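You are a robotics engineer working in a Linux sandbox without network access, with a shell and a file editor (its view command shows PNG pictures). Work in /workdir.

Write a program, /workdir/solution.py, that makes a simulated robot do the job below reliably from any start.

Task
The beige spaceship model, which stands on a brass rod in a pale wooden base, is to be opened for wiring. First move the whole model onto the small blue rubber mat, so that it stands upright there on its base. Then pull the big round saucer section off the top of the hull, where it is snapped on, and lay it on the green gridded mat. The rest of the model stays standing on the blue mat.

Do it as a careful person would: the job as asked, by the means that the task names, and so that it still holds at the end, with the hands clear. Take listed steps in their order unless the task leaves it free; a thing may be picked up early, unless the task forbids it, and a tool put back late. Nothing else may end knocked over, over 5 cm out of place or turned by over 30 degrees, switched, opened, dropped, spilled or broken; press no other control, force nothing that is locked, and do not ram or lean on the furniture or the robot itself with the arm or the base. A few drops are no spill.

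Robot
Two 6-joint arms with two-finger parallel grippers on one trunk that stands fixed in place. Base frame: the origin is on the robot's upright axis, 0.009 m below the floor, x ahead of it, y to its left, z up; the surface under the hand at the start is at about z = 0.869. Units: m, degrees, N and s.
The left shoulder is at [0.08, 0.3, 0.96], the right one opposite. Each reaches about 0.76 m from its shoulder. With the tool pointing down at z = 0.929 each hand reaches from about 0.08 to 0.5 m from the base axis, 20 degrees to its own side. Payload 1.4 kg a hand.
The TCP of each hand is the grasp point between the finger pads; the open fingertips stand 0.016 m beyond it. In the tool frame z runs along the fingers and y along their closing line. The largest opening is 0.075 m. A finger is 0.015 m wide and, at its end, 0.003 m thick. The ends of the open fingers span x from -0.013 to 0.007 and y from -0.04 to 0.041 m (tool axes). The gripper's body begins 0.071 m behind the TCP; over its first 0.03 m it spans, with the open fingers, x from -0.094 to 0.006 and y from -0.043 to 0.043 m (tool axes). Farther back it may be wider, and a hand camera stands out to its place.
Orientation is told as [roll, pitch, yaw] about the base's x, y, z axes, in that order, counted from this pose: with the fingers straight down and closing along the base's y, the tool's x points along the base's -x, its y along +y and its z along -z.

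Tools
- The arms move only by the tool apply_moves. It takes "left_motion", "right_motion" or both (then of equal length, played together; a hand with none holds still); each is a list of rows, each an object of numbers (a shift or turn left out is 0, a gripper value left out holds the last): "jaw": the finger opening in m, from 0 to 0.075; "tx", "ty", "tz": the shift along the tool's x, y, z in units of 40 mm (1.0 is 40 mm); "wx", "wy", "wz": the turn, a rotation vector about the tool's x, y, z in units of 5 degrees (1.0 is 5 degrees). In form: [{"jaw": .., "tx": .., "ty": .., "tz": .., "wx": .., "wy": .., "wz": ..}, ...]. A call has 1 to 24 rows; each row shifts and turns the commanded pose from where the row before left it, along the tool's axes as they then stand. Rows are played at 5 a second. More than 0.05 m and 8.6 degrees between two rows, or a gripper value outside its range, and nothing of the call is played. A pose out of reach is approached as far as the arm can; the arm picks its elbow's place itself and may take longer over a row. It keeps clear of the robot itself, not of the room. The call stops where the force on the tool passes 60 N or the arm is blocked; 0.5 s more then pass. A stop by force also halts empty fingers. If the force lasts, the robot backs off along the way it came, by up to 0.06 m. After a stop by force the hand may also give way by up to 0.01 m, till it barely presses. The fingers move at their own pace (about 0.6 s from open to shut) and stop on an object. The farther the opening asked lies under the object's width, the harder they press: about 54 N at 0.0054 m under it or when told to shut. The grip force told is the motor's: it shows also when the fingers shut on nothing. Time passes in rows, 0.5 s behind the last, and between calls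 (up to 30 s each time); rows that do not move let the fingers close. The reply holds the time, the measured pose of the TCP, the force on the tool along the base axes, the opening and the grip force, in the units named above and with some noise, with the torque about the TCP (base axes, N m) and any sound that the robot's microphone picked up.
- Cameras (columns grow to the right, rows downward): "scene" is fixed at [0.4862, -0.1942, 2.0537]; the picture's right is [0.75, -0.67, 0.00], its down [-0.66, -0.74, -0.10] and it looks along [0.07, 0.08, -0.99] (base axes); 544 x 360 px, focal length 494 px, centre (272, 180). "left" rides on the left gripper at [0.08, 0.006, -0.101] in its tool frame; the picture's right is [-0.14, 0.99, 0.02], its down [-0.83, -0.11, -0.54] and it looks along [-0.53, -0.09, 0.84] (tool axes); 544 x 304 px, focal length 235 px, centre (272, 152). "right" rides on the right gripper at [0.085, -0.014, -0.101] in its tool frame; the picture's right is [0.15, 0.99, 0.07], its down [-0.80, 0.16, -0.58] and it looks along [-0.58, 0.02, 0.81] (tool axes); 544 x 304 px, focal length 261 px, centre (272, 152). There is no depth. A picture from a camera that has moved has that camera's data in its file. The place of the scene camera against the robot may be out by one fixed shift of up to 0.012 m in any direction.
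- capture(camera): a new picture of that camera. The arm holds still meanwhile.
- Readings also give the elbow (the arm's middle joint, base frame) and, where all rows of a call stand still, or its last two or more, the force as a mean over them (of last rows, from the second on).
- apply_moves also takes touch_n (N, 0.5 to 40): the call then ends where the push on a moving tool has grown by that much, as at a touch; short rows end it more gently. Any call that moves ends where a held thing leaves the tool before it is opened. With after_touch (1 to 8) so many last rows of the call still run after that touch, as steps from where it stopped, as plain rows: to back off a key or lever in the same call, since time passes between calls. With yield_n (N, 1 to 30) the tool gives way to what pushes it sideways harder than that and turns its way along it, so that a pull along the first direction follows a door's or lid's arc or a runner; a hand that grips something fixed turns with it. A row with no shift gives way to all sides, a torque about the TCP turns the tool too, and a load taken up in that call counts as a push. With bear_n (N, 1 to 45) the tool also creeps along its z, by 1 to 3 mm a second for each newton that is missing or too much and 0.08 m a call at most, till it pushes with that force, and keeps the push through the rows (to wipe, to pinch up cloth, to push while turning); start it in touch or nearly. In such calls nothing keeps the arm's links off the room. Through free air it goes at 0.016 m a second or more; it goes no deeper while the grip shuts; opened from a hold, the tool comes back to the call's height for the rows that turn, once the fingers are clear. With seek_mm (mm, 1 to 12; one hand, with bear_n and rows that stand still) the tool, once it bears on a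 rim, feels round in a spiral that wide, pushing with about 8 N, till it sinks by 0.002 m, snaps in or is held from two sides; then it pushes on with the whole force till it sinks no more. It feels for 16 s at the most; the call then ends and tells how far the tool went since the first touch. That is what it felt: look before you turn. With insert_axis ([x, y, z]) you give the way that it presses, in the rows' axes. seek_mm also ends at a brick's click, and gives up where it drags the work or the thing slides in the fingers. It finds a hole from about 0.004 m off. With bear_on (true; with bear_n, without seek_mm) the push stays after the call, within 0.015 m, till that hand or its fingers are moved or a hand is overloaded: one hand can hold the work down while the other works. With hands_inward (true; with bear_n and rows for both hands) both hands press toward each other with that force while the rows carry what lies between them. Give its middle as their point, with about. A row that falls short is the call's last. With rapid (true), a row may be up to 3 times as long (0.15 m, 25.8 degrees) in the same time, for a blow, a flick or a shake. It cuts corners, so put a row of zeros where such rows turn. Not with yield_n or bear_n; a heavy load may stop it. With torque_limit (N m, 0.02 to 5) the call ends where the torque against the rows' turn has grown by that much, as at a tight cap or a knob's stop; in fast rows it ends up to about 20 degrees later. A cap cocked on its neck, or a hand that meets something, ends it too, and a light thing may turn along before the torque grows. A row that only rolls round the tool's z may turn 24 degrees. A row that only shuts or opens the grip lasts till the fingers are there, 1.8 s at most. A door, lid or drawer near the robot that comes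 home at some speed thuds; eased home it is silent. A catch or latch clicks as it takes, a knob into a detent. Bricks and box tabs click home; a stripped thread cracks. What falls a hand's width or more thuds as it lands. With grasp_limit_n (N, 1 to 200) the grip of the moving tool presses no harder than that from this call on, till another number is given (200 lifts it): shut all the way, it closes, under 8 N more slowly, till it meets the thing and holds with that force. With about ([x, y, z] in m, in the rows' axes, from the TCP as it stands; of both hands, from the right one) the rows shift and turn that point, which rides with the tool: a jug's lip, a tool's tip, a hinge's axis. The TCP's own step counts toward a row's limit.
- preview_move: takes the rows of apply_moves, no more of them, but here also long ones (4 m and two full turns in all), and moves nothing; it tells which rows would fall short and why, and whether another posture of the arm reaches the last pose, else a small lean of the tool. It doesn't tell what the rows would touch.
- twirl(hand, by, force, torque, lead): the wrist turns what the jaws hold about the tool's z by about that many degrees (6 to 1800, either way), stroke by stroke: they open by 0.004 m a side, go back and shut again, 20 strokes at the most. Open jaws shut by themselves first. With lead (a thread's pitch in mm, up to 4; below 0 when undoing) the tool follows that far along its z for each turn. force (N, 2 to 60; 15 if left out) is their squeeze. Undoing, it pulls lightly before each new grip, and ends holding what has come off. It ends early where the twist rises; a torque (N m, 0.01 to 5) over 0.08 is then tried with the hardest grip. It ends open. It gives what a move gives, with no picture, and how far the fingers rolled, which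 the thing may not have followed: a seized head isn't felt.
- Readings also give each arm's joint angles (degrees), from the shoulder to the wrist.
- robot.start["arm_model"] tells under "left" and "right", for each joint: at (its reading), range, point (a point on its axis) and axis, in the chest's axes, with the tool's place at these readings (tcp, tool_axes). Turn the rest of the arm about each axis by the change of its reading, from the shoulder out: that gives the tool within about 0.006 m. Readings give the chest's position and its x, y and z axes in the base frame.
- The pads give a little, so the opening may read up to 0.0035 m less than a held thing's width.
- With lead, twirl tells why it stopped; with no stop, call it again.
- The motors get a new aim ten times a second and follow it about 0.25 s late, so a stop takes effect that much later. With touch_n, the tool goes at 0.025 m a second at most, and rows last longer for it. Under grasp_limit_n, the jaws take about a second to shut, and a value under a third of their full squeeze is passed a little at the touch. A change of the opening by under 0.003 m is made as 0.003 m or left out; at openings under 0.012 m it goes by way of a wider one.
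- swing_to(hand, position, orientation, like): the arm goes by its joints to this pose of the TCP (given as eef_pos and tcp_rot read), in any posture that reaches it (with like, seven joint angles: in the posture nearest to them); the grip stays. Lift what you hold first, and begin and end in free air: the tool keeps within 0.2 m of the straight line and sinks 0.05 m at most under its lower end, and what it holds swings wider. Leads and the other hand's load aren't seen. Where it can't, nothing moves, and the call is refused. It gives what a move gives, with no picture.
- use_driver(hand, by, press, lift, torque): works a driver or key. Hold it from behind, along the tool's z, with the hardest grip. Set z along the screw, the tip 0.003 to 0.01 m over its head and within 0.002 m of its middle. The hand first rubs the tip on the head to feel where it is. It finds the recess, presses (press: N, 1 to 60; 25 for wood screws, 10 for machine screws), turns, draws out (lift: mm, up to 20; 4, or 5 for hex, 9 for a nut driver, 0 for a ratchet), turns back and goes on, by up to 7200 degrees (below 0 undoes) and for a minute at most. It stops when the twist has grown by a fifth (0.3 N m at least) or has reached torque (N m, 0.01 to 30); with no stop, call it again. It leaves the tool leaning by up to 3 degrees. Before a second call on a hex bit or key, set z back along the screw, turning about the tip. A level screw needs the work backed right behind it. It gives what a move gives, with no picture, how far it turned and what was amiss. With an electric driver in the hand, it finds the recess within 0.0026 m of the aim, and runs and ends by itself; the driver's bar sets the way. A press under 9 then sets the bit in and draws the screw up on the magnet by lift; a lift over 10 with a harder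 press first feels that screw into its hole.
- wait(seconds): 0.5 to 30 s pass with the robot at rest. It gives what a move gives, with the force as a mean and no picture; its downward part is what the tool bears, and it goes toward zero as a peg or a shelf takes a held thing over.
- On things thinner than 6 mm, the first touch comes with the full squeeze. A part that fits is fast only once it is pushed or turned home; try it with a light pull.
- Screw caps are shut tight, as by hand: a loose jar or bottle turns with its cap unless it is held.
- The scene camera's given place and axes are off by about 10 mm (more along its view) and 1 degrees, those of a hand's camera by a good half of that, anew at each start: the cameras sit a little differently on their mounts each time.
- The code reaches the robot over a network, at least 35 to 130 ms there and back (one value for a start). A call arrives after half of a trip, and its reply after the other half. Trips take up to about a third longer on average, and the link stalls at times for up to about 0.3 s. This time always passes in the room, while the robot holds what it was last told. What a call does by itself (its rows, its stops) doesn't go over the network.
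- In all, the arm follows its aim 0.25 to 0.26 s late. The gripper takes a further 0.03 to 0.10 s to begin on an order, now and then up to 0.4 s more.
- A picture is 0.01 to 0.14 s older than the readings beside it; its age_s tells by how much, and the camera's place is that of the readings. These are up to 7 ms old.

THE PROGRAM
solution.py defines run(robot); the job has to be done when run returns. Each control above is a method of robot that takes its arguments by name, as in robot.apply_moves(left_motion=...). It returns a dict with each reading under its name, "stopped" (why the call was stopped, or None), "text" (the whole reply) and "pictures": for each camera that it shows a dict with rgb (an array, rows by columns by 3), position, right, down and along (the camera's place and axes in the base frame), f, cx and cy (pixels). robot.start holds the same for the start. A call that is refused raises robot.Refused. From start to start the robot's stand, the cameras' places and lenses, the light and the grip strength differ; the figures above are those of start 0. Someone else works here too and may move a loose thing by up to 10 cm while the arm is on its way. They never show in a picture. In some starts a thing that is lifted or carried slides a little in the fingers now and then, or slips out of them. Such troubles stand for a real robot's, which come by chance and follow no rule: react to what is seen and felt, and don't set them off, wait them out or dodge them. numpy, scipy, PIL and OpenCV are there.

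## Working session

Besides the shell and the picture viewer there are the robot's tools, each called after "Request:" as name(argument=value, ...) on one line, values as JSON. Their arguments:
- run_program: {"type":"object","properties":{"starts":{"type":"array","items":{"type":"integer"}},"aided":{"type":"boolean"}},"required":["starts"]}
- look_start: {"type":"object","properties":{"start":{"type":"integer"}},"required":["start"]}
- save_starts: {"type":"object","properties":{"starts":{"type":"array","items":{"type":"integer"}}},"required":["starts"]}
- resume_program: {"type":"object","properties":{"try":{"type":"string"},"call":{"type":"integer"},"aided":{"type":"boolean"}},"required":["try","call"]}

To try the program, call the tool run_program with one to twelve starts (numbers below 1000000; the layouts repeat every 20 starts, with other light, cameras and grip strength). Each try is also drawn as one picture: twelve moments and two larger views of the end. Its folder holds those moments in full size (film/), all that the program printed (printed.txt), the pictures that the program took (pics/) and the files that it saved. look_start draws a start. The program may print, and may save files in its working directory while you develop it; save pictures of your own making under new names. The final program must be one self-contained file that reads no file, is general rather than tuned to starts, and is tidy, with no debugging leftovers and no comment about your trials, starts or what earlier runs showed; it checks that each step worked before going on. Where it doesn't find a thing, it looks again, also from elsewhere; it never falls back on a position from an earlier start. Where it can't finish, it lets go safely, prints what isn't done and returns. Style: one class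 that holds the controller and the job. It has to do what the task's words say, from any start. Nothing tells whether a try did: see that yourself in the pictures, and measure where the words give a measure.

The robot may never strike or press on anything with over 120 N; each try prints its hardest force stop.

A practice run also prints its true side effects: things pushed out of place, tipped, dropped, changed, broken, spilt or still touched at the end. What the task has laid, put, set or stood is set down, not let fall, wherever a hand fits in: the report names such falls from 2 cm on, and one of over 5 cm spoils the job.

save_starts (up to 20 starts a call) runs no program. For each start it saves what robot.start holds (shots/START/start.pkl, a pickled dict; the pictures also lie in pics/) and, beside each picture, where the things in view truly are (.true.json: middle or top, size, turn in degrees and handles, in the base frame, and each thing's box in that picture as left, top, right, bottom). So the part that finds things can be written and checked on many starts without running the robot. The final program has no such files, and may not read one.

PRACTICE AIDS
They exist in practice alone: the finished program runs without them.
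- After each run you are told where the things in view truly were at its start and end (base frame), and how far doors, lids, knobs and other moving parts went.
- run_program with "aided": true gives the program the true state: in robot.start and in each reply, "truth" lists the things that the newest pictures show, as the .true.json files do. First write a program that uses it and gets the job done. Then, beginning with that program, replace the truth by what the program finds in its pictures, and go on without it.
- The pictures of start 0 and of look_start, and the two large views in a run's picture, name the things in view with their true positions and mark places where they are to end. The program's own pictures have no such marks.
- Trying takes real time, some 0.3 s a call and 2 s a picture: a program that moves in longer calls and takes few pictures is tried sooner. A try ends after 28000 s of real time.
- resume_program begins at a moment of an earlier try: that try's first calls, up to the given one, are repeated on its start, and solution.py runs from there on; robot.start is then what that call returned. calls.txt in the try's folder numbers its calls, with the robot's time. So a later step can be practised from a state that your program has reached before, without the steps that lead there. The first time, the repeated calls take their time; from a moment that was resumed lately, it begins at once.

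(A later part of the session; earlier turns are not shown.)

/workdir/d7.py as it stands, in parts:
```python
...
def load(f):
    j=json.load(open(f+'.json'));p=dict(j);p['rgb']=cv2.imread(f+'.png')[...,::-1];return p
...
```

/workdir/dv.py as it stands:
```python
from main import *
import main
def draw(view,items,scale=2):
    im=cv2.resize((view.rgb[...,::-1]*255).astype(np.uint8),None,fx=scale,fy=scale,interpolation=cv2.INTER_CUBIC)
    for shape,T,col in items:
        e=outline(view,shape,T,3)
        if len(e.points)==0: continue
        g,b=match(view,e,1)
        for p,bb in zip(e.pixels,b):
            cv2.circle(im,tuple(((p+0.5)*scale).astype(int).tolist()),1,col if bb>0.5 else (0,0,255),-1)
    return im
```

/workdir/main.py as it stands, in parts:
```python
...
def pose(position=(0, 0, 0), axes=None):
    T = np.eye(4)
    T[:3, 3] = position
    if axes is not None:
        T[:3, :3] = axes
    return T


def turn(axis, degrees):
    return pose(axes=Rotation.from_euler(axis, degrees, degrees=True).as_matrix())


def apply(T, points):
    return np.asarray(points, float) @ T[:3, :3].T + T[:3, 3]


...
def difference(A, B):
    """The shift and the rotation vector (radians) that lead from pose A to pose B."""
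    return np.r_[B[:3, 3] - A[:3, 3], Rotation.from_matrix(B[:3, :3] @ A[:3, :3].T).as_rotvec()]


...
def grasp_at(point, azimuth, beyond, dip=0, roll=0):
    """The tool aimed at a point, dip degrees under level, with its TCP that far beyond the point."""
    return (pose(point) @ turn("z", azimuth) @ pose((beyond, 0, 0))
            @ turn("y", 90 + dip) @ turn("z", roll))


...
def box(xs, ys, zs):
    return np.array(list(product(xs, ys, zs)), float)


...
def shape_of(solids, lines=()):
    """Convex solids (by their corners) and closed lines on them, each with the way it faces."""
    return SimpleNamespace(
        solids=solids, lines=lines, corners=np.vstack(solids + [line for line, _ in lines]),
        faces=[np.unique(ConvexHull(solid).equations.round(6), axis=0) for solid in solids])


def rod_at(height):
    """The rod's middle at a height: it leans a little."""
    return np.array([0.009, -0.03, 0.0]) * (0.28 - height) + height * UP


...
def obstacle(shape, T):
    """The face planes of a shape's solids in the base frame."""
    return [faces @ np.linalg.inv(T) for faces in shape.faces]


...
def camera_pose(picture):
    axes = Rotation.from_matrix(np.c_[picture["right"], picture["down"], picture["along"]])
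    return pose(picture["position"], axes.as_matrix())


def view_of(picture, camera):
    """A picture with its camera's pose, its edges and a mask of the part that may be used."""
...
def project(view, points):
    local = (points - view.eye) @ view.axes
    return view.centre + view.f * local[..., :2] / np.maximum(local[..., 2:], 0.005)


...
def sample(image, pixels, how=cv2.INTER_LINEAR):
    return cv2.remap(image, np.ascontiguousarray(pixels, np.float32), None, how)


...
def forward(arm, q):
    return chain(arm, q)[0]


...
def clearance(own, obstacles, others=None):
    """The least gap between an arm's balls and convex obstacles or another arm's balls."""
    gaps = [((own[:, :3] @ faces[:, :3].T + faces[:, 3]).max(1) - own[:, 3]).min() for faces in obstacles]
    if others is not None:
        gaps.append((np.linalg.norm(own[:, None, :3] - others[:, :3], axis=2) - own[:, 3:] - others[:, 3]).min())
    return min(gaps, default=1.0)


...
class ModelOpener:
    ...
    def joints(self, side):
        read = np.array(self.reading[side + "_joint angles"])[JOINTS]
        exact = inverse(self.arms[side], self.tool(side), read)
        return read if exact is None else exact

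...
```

```bash
cd /workdir && python3 - <<'E'
s=open('d7.py').read()
s=s[:s.index('    W=np.r_')]+'''    pickle.dump((A,b,qs,arm,m.joints(side)),open(f'v/e_{i}{side}.pkl','wb'))
'''
open('d7.py','w').write(s)
E
python3 d7.py; cat > d8.py <<'E'
import pickle,glob
from dv import *
np.set_printoptions(precision=1,suppress=True,linewidth=200)
for f in sorted(glob.glob('v/e_*.pkl')):
    A,b,qs,arm,q0=pickle.load(open(f,'rb'))
    W=np.r_[[1/.003]*3,[1/np.radians(.7)]*3];U=np.r_[[1000]*3,[57.3]*3]
    A=[np.c_[a,np.eye(6)[:,:3]*.001] for a in A]
    M=np.vstack([a*W[:,None] for a in A]+[np.diag(1/np.array([1,1,1,3,3,3,30,30,30]))]);y=np.r_[np.concatenate([x*W for x in b]),np.zeros(9)]
    dq=np.linalg.lstsq(M,y,rcond=None)[0]
    print(f,'dq',dq,'at start pose',difference(forward(arm,q0),forward(arm,q0+dq[:6]))*U+np.r_[dq[6:],0,0,0], q0)
    print('   rms',np.sqrt(np.mean([((x-a@dq)*U)**2 for a,x in zip(A,b)],0)))
E
python3 d8.py
```

```text
v/e_0left.pkl dq [ -0.1   0.2   0.1   0.9   2.9  -1.2  -7.1 -11.4   6. ] at start pose [-11.8  -1.6   5.9   2.9   1.2  -1.2] [  0.4   7.8 118.3  53.7  89.6  -0.2]
   rms [0.3 1.4 1.2 0.3 0.2 0.1]
v/e_0right.pkl dq [  1.8   0.   -0.1   0.4   2.   -2.1   0.2 -12.1   6.4] at start pose [ -1.1 -11.7   7.   -2.    0.4   3.9] [ -0.3   8.  118.4  53.5  90.3  -0.2]
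   rms [1.  1.3 2.4 0.3 0.4 0.5]
v/e_8left.pkl dq [-0.2  0.1  0.3  2.3  1.5 -2.  -0.1 -9.8  3.5] at start pose [-11.4  -2.6   4.2   1.5   2.7  -1.8] [ 0.2 26.7 93.3 59.8 90.5 -0.2]
   rms [1.5 1.9 1.1 0.1 0.2 0.3]
v/e_8right.pkl dq [  0.8   0.3  -0.1  -2.   -0.8   0.2  -9.2 -13.4   9.6] at start pose [-0.9 -7.6  7.1  0.8 -1.7  0.6] [ -0.3   8.1 118.3  53.6  89.7  -0.3]
   rms [2.9 3.7 3.7 0.3 0.8 0.7]
v/e_9left.pkl dq [ 0.6  0.3  0.   6.3  1.9 -0.3 19.3 -3.1 -2.3] at start pose [-7.5 -0.5  2.1  1.9  6.7 -1. ] [ 0.2 26.8 93.4 59.5 89.6 -0.4]
   rms [1.4 2.8 4.6 0.5 1.  0.6]
```

```bash
cd /workdir && ls runs/011_start0/pics/*scene.png | sed 's/.*\///' | tr '\n' ' ' && python3 - <<'E'
import cv2,numpy as np,glob
fs=sorted(glob.glob('runs/011_start0/pics/*scene.png'))
a=cv2.imread(fs[12])[100:230,80:210];b=cv2.imread(fs[10])[150:280,150:280];c=cv2.imread(fs[12])[205:335,120:250]
cv2.imwrite('v/m.png',cv2.resize((255*(np.hstack([a,b,c])/255)**.7).astype(np.uint8),None,fx=4,fy=4,interpolation=cv2.INTER_CUBIC))
E
```

```text
000_scene.png 009_scene.png 012_scene.png 015_scene.png 037_scene.png 043_scene.png 045_scene.png 069_scene.png 071_scene.png 074_scene.png 076_scene.png 082_scene.png 086_scene.png 087_scene.png 091_scene.png 113_scene.png 116_scene.png 122_scene.png 124_scene.png 153_scene.png 157_scene.png 164_scene.png 166_scene.png 189_scene.png 192_scene.png 197_scene.png 201_scene.png 202_scene.png 205_scene.png 213_scene.png 214_scene.png 217_scene.png 225_scene.png 226_scene.png 228_scene.png 236_scene.png 237_scene.png 240_scene.png 248_scene.png 249_scene.png 252_scene.png 260_scene.png 
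```

View /workdir/v/m.png

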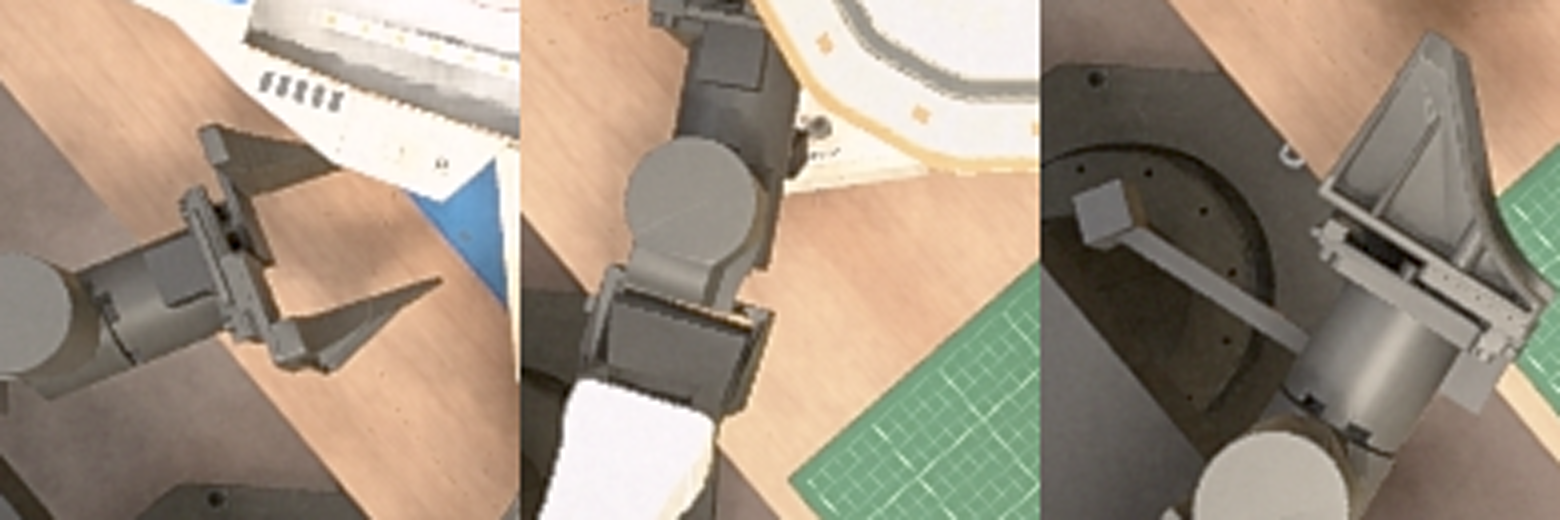

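```bash
cd /workdir && cat > d9.py <<'E'
from dv import *
import pickle
from scipy.interpolate import splprep,splev
P=np.array([(0.028,-0.029,0.299),(0.03,-.038,.27),(0.032,-0.04,0.24),(0.032,-0.042,0.195),(0.02,-0.042,0.16),(0,-0.042,0.135),(-0.025,-0.042,0.11),(-0.06,-0.04,0.102),(-0.095,-0.038,0.107),(-0.116,-0.033,0.13),(-0.113,-0.012,0.178),(-0.085,-0.005,0.225),(-0.073,-0.004,0.255),(-.073,-.004,.29)])
W=np.vstack([np.linspace(a,b,12) for a,b in zip(P,P[1:])])
Y=np.array([(-.074,-.004,.29),(-.09,-.003,.255),(-.13,0,.238),(-.18,.002,.235),(-.21,.002,.252)])
W=np.vstack([W]+[np.linspace(a,b,12) for a,b in zip(Y,Y[1:])])
vs=pickle.load(open('v/vs.pkl','rb'));ims=[]
for k in (4,2,3,5):
    im=draw(vs[k],[],3)
    for p in project(vs[k],W[::4]): cv2.circle(im,tuple(((p+.5)*3).astype(int).tolist()),3,(255,0,0),1)
    ims.append(im[::-1,::-1][200:900,400:1200])
cv2.imwrite('v/m.png',np.vstack([np.hstack(ims[:2]),np.hstack(ims[2:])]))
def hand(o):
    y=o/2
    f=np.vstack([box((-0.01,0.007),(y,y+.003),(0.016,)),box((-.03,0.007),(y,y+.008),(-0.014,)),box((-0.055,0.007),(y,y+.024),(-0.053,)),box((-0.085,0.007),(y,y+.024),(-0.071,))])
    return shape_of([f,f*(1,-1,1),box((-0.094,0.008),(-0.048,0.048),(-0.1,-0.071)),box((0.07,0.1),(-.025,.025),(-.125,-.095)),box((-.075,-.012),(-.032,.032),(-.2,-.1))])
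for h in (.19,.21):
  for o in (.036,.008):
    for b in (.02,.012,.004):
        print(h,o,b,[(a,round(1000*clearance(np.c_[W,0*W[:,0]],obstacle(hand(o),grasp_at(rod_at(h),a,b))))) for a in range(40,101,5)])
E
python3 d9.py
```

```text
0.19 0.036 0.02 [(40, -5), (45, -1), (50, 4), (55, 6), (60, 4), (65, 2), (70, -1), (75, -3), (80, -6), (85, -9), (90, -11), (95, -10), (100, -6)]
0.19 0.036 0.012 [(40, -1), (45, 4), (50, 8), (55, 7), (60, 6), (65, 4), (70, 1), (75, -2), (80, -4), (85, -7), (90, -10), (95, -10), (100, -6)]
0.19 0.036 0.004 [(40, 3), (45, 8), (50, 11), (55, 10), (60, 7), (65, 5), (70, 3), (75, 1), (80, -2), (85, -6), (90, -9), (95, -10), (100, -6)]
0.19 0.008 0.02 [(40, -5), (45, -1), (50, 4), (55, 8), (60, 12), (65, 12), (70, 10), (75, 7), (80, 4), (85, 2), (90, 0), (95, -3), (100, -6)]
0.19 0.008 0.012 [(40, -1), (45, 4), (50, 8), (55, 13), (60, 16), (65, 13), (70, 11), (75, 8), (80, 6), (85, 3), (90, 0), (95, -3), (100, -6)]
0.19 0.008 0.004 [(40, 3), (45, 8), (50, 13), (55, 17), (60, 17), (65, 15), (70, 13), (75, 10), (80, 7), (85, 5), (90, 2), (95, -1), (100, -4)]
0.21 0.036 0.02 [(40, -2), (45, 3), (50, 7), (55, 8), (60, 7), (65, 5), (70, 1), (75, -2), (80, -5), (85, -9), (90, -12), (95, -10), (100, -6)]
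0.21 0.036 0.012 [(40, 0), (45, 4), (50, 7), (55, 12), (60, 10), (65, 7), (70, 4), (75, 1), (80, -3), (85, -6), (90, -10), (95, -10), (100, -6)]
0.21 0.036 0.004 [(40, 3), (45, 8), (50, 12), (55, 14), (60, 13), (65, 10), (70, 7), (75, 3), (80, 0), (85, -4), (90, -8), (95, -10), (100, -6)]
0.21 0.008 0.02 [(40, -2), (45, 3), (50, 7), (55, 8), (60, 11), (65, 15), (70, 14), (75, 11), (80, 8), (85, 5), (90, 1), (95, -2), (100, -5)]
0.21 0.008 0.012 [(40, 0), (45, 4), (50, 7), (55, 12), (60, 17), (65, 19), (70, 16), (75, 14), (80, 10), (85, 7), (90, 3), (95, -1), (100, -5)]
0.21 0.008 0.004 [(40, 3), (45, 8), (50, 12), (55, 17), (60, 22), (65, 21), (70, 18), (75, 15), (80, 13), (85, 9), (90, 6), (95, 2), (100, -2)]
```

View /workdir/v/m.png

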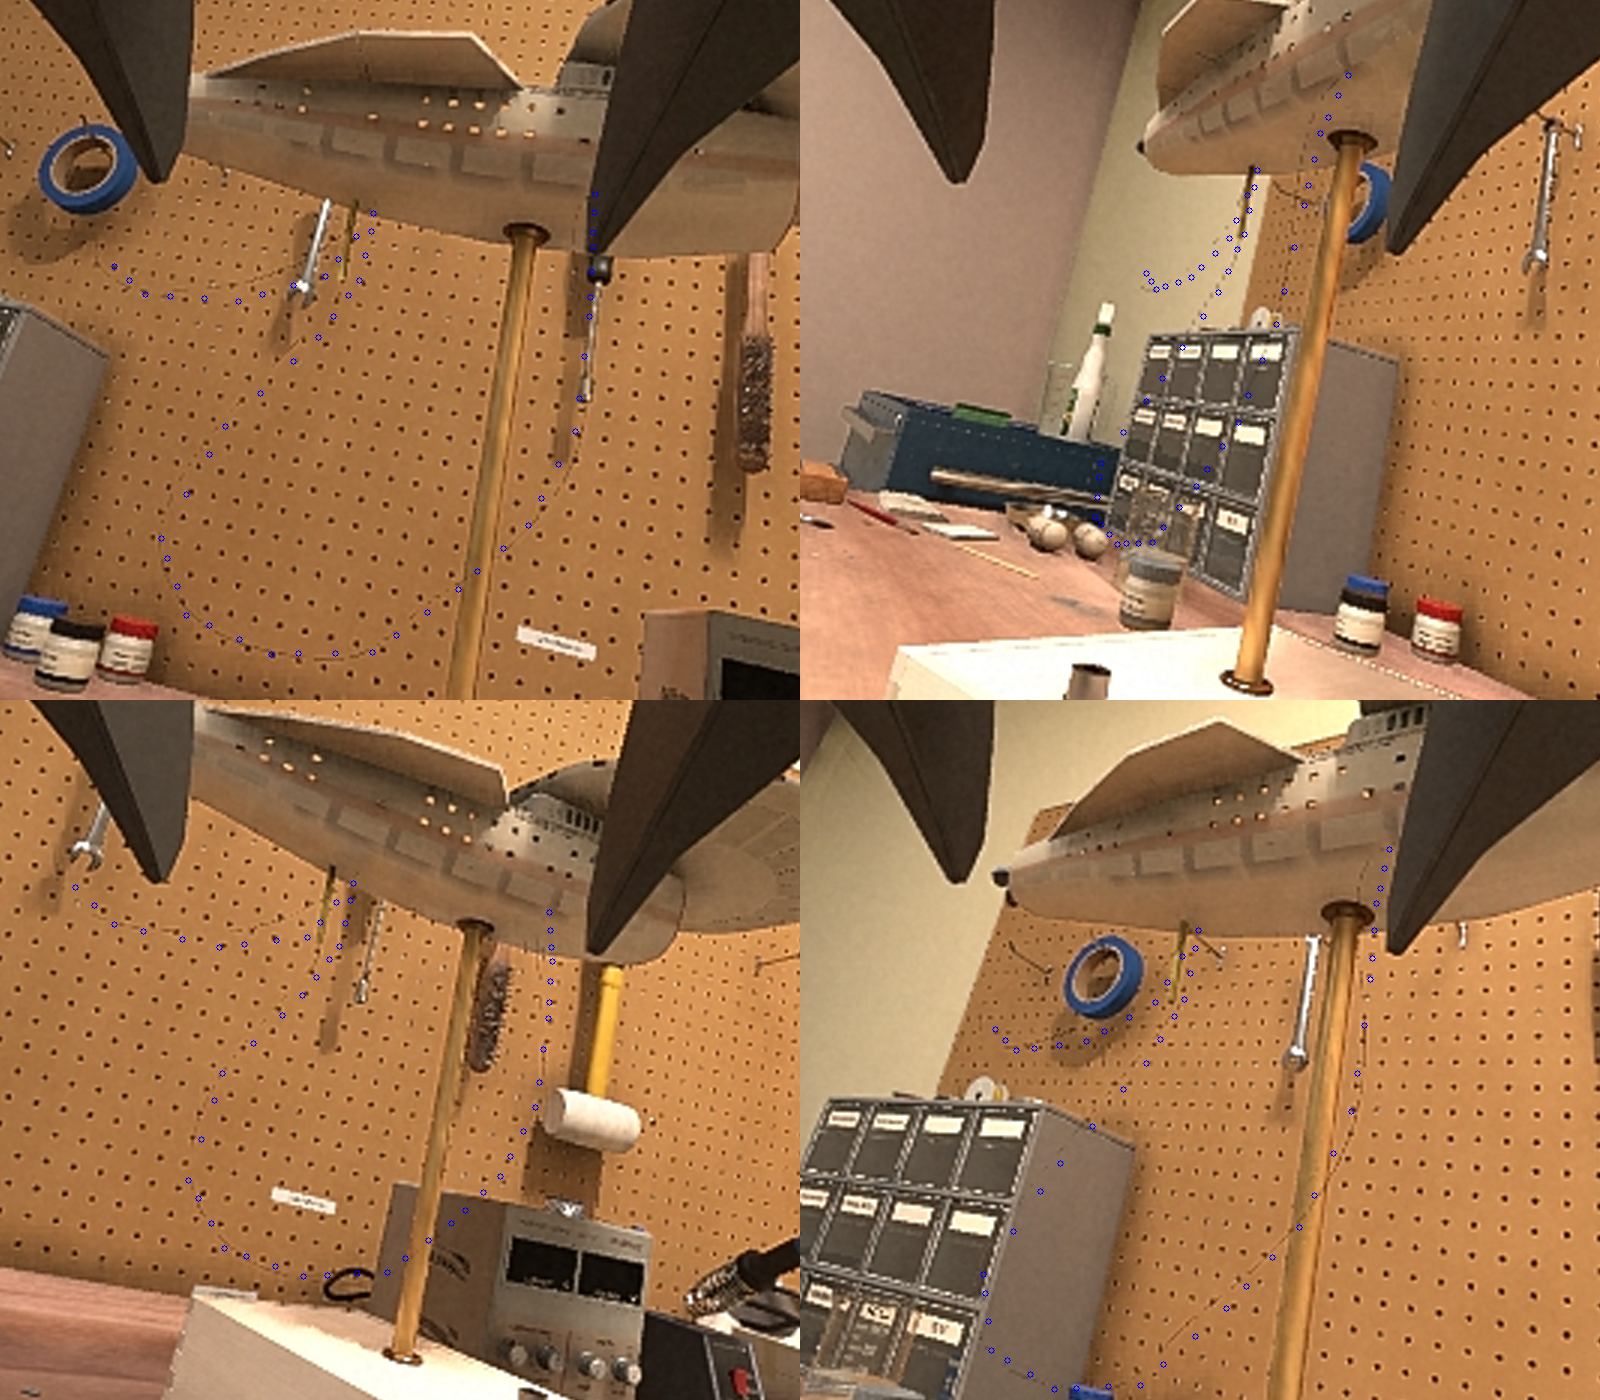

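Request:
save_starts(starts=[20,21,22,23,25,26,27,28,29,30,31,32,33,34,35,36,37,38,39,40])

```text
shots/20: start.pkl, pics/000_scene.true.json, pics/000_right.true.json, pics/000_left.true.json
shots/21: start.pkl, pics/000_scene.true.json, pics/000_right.true.json, pics/000_left.true.json
shots/22: start.pkl, pics/000_scene.true.json, pics/000_right.true.json, pics/000_left.true.json
shots/23: start.pkl, pics/000_scene.true.json, pics/000_right.true.json, pics/000_left.true.json
shots/25: start.pkl, pics/000_scene.true.json, pics/000_right.true.json, pics/000_left.true.json
shots/26: start.pkl, pics/000_scene.true.json, pics/000_right.true.json, pics/000_left.true.json
shots/27: start.pkl, pics/000_scene.true.json, pics/000_right.true.json, pics/000_left.true.json
shots/28: start.pkl, pics/000_scene.true.json, pics/000_right.true.json, pics/000_left.true.json
shots/29: start.pkl, pics/000_scene.true.json, pics/000_right.true.json, pics/000_left.true.json
shots/30: start.pkl, pics/000_scene.true.json, pics/000_right.true.json, pics/000_left.true.json
shots/31: start.pkl, pics/000_scene.true.json, pics/000_right.true.json, pics/000_left.true.json
shots/32: start.pkl, pics/000_scene.true.json, pics/000_right.true.json, pics/000_left.true.json
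shots/33: start.pkl, pics/000_scene.true.json, pics/000_right.true.json, pics/000_left.true.json
shots/34: start.pkl, pics/000_scene.true.json, pics/000_right.true.json, pics/000_left.true.json
shots/35: start.pkl, pics/000_scene.true.json, pics/000_right.true.json, pics/000_left.true.json
shots/36: start.pkl, pics/000_scene.true.json, pics/000_right.true.json, pics/000_left.true.json
shots/37: start.pkl, pics/000_scene.true.json, pics/000_right.true.json, pics/000_left.true.json
shots/38: start.pkl, pics/000_scene.true.json, pics/000_right.true.json, pics/000_left.true.json
shots/39: start.pkl, pics/000_scene.true.json, pics/000_right.true.json, pics/000_left.true.json
shots/40: start.pkl, pics/000_scene.true.json, pics/000_right.true.json, pics/000_left.true.json
```

```bash
cd /workdir && cat > d10.py <<'E'
import pickle,json,os
from dv import *
np.set_printoptions(precision=2,suppress=True,linewidth=200)
for i in range(41):
    if not os.path.exists(f'shots/{i}/start.pkl'): continue
    p=pickle.load(open(f'shots/{i}/start.pkl','rb'))['pictures']['scene'];v=view_of(p,camera_pose(p))
    tr={o['name']:o for o in json.load(open(f'shots/{i}/pics/000_scene.true.json'))['things']}
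    L=np.log(cv2.GaussianBlur(v.rgb,(0,0),.7)+.02);uv=np.dstack([L[...,1]-L[...,0],L[...,2]-L[...,1],v.rgb.mean(2)])
    x,y=np.meshgrid(np.arange(.35,.7,.004),np.arange(-.4,.5,.004))
    px=project(v,np.dstack([x,y,0*x+.86]));b=np.median(sample(uv,px)[sample(v.free,px,0)>0],0)
    print(i,'bench',b,end=' ')
    for n in ('silicone soldering mat','green work mat'):
        if n not in tr: continue
        o=tr[n];x,y=np.meshgrid(np.linspace(-.45,.45,40)*o['size'][0],np.linspace(-.45,.45,40)*o['size'][1])
        px=project(v,apply(pose(o['centre'])@turn('z',o['yaw']),np.dstack([x,y,0*x])));c=sample(uv,px)[sample(v.free,px,0)>0]
        k=c[:,0]+c[:,1] if 'sil' in n else c[:,0]-.5*c[:,1]
        print(n[:5],np.median(c[k>np.percentile(k,70)],0),end=' ')
    print(tr['spaceship model']['centre'],tr['spaceship model']['yaw'],tr['spaceship model']['size'][0])
E
python3 d10.py
```

```text
0 bench [-0.27 -0.28  0.62] silic [0.6  0.34 0.55] green [ 0.41 -0.33  0.41] [0.744, -0.099, 1.041] -90.0 0.326
1 bench [-0.26 -0.34  0.53] silic [0.37 0.28 0.4 ] green [ 0.41 -0.29  0.33] [0.73, 0.219, 1.032] -84.0 0.326
2 bench [-0.24 -0.58  0.47] silic [0.4  0.36 0.45] green [ 0.31 -0.21  0.38] [0.736, 0.116, 1.029] -89.0 0.326
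3 bench [-0.18 -0.31  0.66] silic [0.48 0.32 0.54] green [ 0.39 -0.25  0.33] [0.754, -0.103, 1.032] -89.0 0.326
5 bench [-0.25 -0.19  0.55] silic [0.46 0.43 0.49] green [ 0.43 -0.16  0.34] [0.749, 0.19, 1.034] -88.0 0.326
6 bench [-0.24 -0.26  0.39] silic [0.67 0.17 0.26] green [ 0.49 -0.4   0.27] [0.716, 0.096, 1.033] -91.0 0.326
7 bench [-0.15 -0.79  0.5 ] silic [0.6  0.17 0.49] green [ 0.42 -0.4   0.34] [0.749, -0.131, 1.028] -86.0 0.326
8 bench [-0.34 -0.34  0.55] silic [0.56 0.29 0.45] green [ 0.43 -0.31  0.32] [0.731, -0.108, 1.038] -92.0 0.326
9 bench [-0.44 -0.28  0.56] silic [-0.04  0.02  0.98] green [ 0.17 -0.22  0.44] [0.707, 0.184, 1.024] -89.0 0.326
10 bench [-0.36 -0.35  0.54] silic [0.59 0.23 0.38] green [ 0.49 -0.37  0.3 ] [0.718, -0.039, 1.028] -88.0 0.326
11 bench [-0.1  -0.36  0.55] silic [0.46 0.28 0.55] green [ 0.54 -0.36  0.22] [0.752, -0.1, 1.025] -96.0 0.326
12 bench [-0.13 -0.52  0.5 ] silic [0.64 0.25 0.48] green [ 0.53 -0.36  0.32] [0.734, -0.131, 1.039] -95.0 0.326
13 bench [-0.1  -0.42  0.37] silic [0.52 0.32 0.34] green [ 0.43 -0.24  0.3 ] [0.705, 0.13, 1.025] -92.0 0.326
14 bench [-0.22 -0.33  0.61] silic [0.61 0.25 0.53] green [ 0.51 -0.34  0.38] [0.723, -0.114, 1.041] -95.0 0.326
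15 bench [-0.16 -0.53  0.5 ] silic [0.48 0.16 0.43] green [ 0.45 -0.5   0.27] [0.735, -0.141, 1.03] -87.0 0.326
16 bench [-0.24 -0.66  0.51] silic [0.48 0.27 0.41] green [ 0.4  -0.3   0.31] [0.743, -0.084, 1.037] -94.0 0.326
17 bench [-0.14 -0.55  0.53] silic [0.56 0.3  0.48] green [ 0.68 -0.43  0.19] [0.745, -0.131, 1.031] -96.0 0.326
18 bench [-0.14 -0.56  0.38] silic [0.49 0.29 0.37] green [ 0.4  -0.35  0.19] [0.756, -0.095, 1.027] -95.0 0.326
19 bench [-0.24 -0.46  0.54] silic [0.58 0.34 0.53] green [ 0.43 -0.26  0.35] [0.751, -0.136, 1.034] -97.0 0.326
20 bench [-0.25 -0.49  0.69] silic [0.32 0.37 0.55] green [ 0.26 -0.16  0.41] [0.744, -0.099, 1.041] -90.0 0.326
21 bench [-0.23 -0.2   0.52] silic [0.51 0.3  0.41] green [ 0.41 -0.23  0.39] [0.73, 0.219, 1.032] -84.0 0.326
22 bench [-0.2  -0.32  0.45] silic [0.5  0.24 0.28] green [ 0.4  -0.35  0.26] [0.736, 0.116, 1.029] -89.0 0.326
23 bench [-0.18 -0.55  0.47] silic [0.56 0.27 0.41] green [ 0.43 -0.33  0.27] [0.754, -0.103, 1.032] -89.0 0.326
25 bench [-0.16 -0.43  0.46] silic [0.56 0.25 0.39] green [ 0.45 -0.35  0.31] [0.749, 0.19, 1.034] -88.0 0.326
26 bench [-0.31 -0.25  0.49] silic [0.41 0.28 0.33] green [ 0.37 -0.26  0.27] [0.716, 0.096, 1.033] -91.0 0.326
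27 bench [-0.16 -0.43  0.59] silic [0.51 0.35 0.59] green [ 0.44 -0.31  0.33] [0.749, -0.131, 1.028] -86.0 0.326
28 bench [-0.29 -0.25  0.7 ] silic [0.4  0.21 0.53] green [ 0.34 -0.35  0.37] [0.731, -0.108, 1.038] -92.0 0.326
29 bench [-0.34 -0.37  0.54] silic [0.36 0.31 0.43] green [ 0.33 -0.21  0.41] [0.707, 0.184, 1.024] -89.0 0.326
30 bench [-0.09 -0.27  0.48] silic [0.56 0.39 0.43] green [ 0.45 -0.18  0.31] [0.718, -0.039, 1.028] -88.0 0.326
31 bench [-0.23 -0.22  0.51] silic [0.52 0.25 0.45] green [ 0.39 -0.29  0.26] [0.752, -0.1, 1.025] -96.0 0.326
32 bench [-0.15 -0.31  0.62] silic [0.57 0.34 0.58] green [ 0.45 -0.22  0.46] [0.734, -0.131, 1.039] -95.0 0.326
33 bench [-0.18 -0.56  0.62] silic [0.47 0.3  0.41] green [ 0.36 -0.23  0.39] [0.705, 0.13, 1.025] -92.0 0.326
34 bench [-0.19 -0.51  0.49] silic [0.5  0.34 0.44] green [ 0.35 -0.18  0.36] [0.723, -0.114, 1.041] -95.0 0.326
35 bench [-0.21 -0.39  0.55] silic [0.4  0.33 0.53] green [ 0.31 -0.19  0.39] [0.735, -0.141, 1.03] -87.0 0.326
36 bench [-0.25 -0.32  0.56] silic [0.63 0.37 0.55] green [ 0.49 -0.3   0.37] [0.743, -0.084, 1.037] -94.0 0.326
37 bench [-0.32 -0.19  0.46] silic [0.64 0.36 0.42] green [ 0.67 -0.39  0.18] [0.745, -0.131, 1.031] -96.0 0.326
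38 bench [-0.29 -0.37  0.48] silic [0.44 0.32 0.45] green [ 0.36 -0.25  0.26] [0.756, -0.095, 1.027] -95.0 0.326
39 bench [-0.25 -0.25  0.53] silic [0.56 0.16 0.47] green [ 0.37 -0.38  0.32] [0.751, -0.136, 1.034] -97.0 0.326
40 bench [-0.08 -0.3   0.81] silic [0.46 0.22 0.64] green [ 0.41 -0.37  0.43] [0.744, -0.099, 1.041] -90.0 0.326
```

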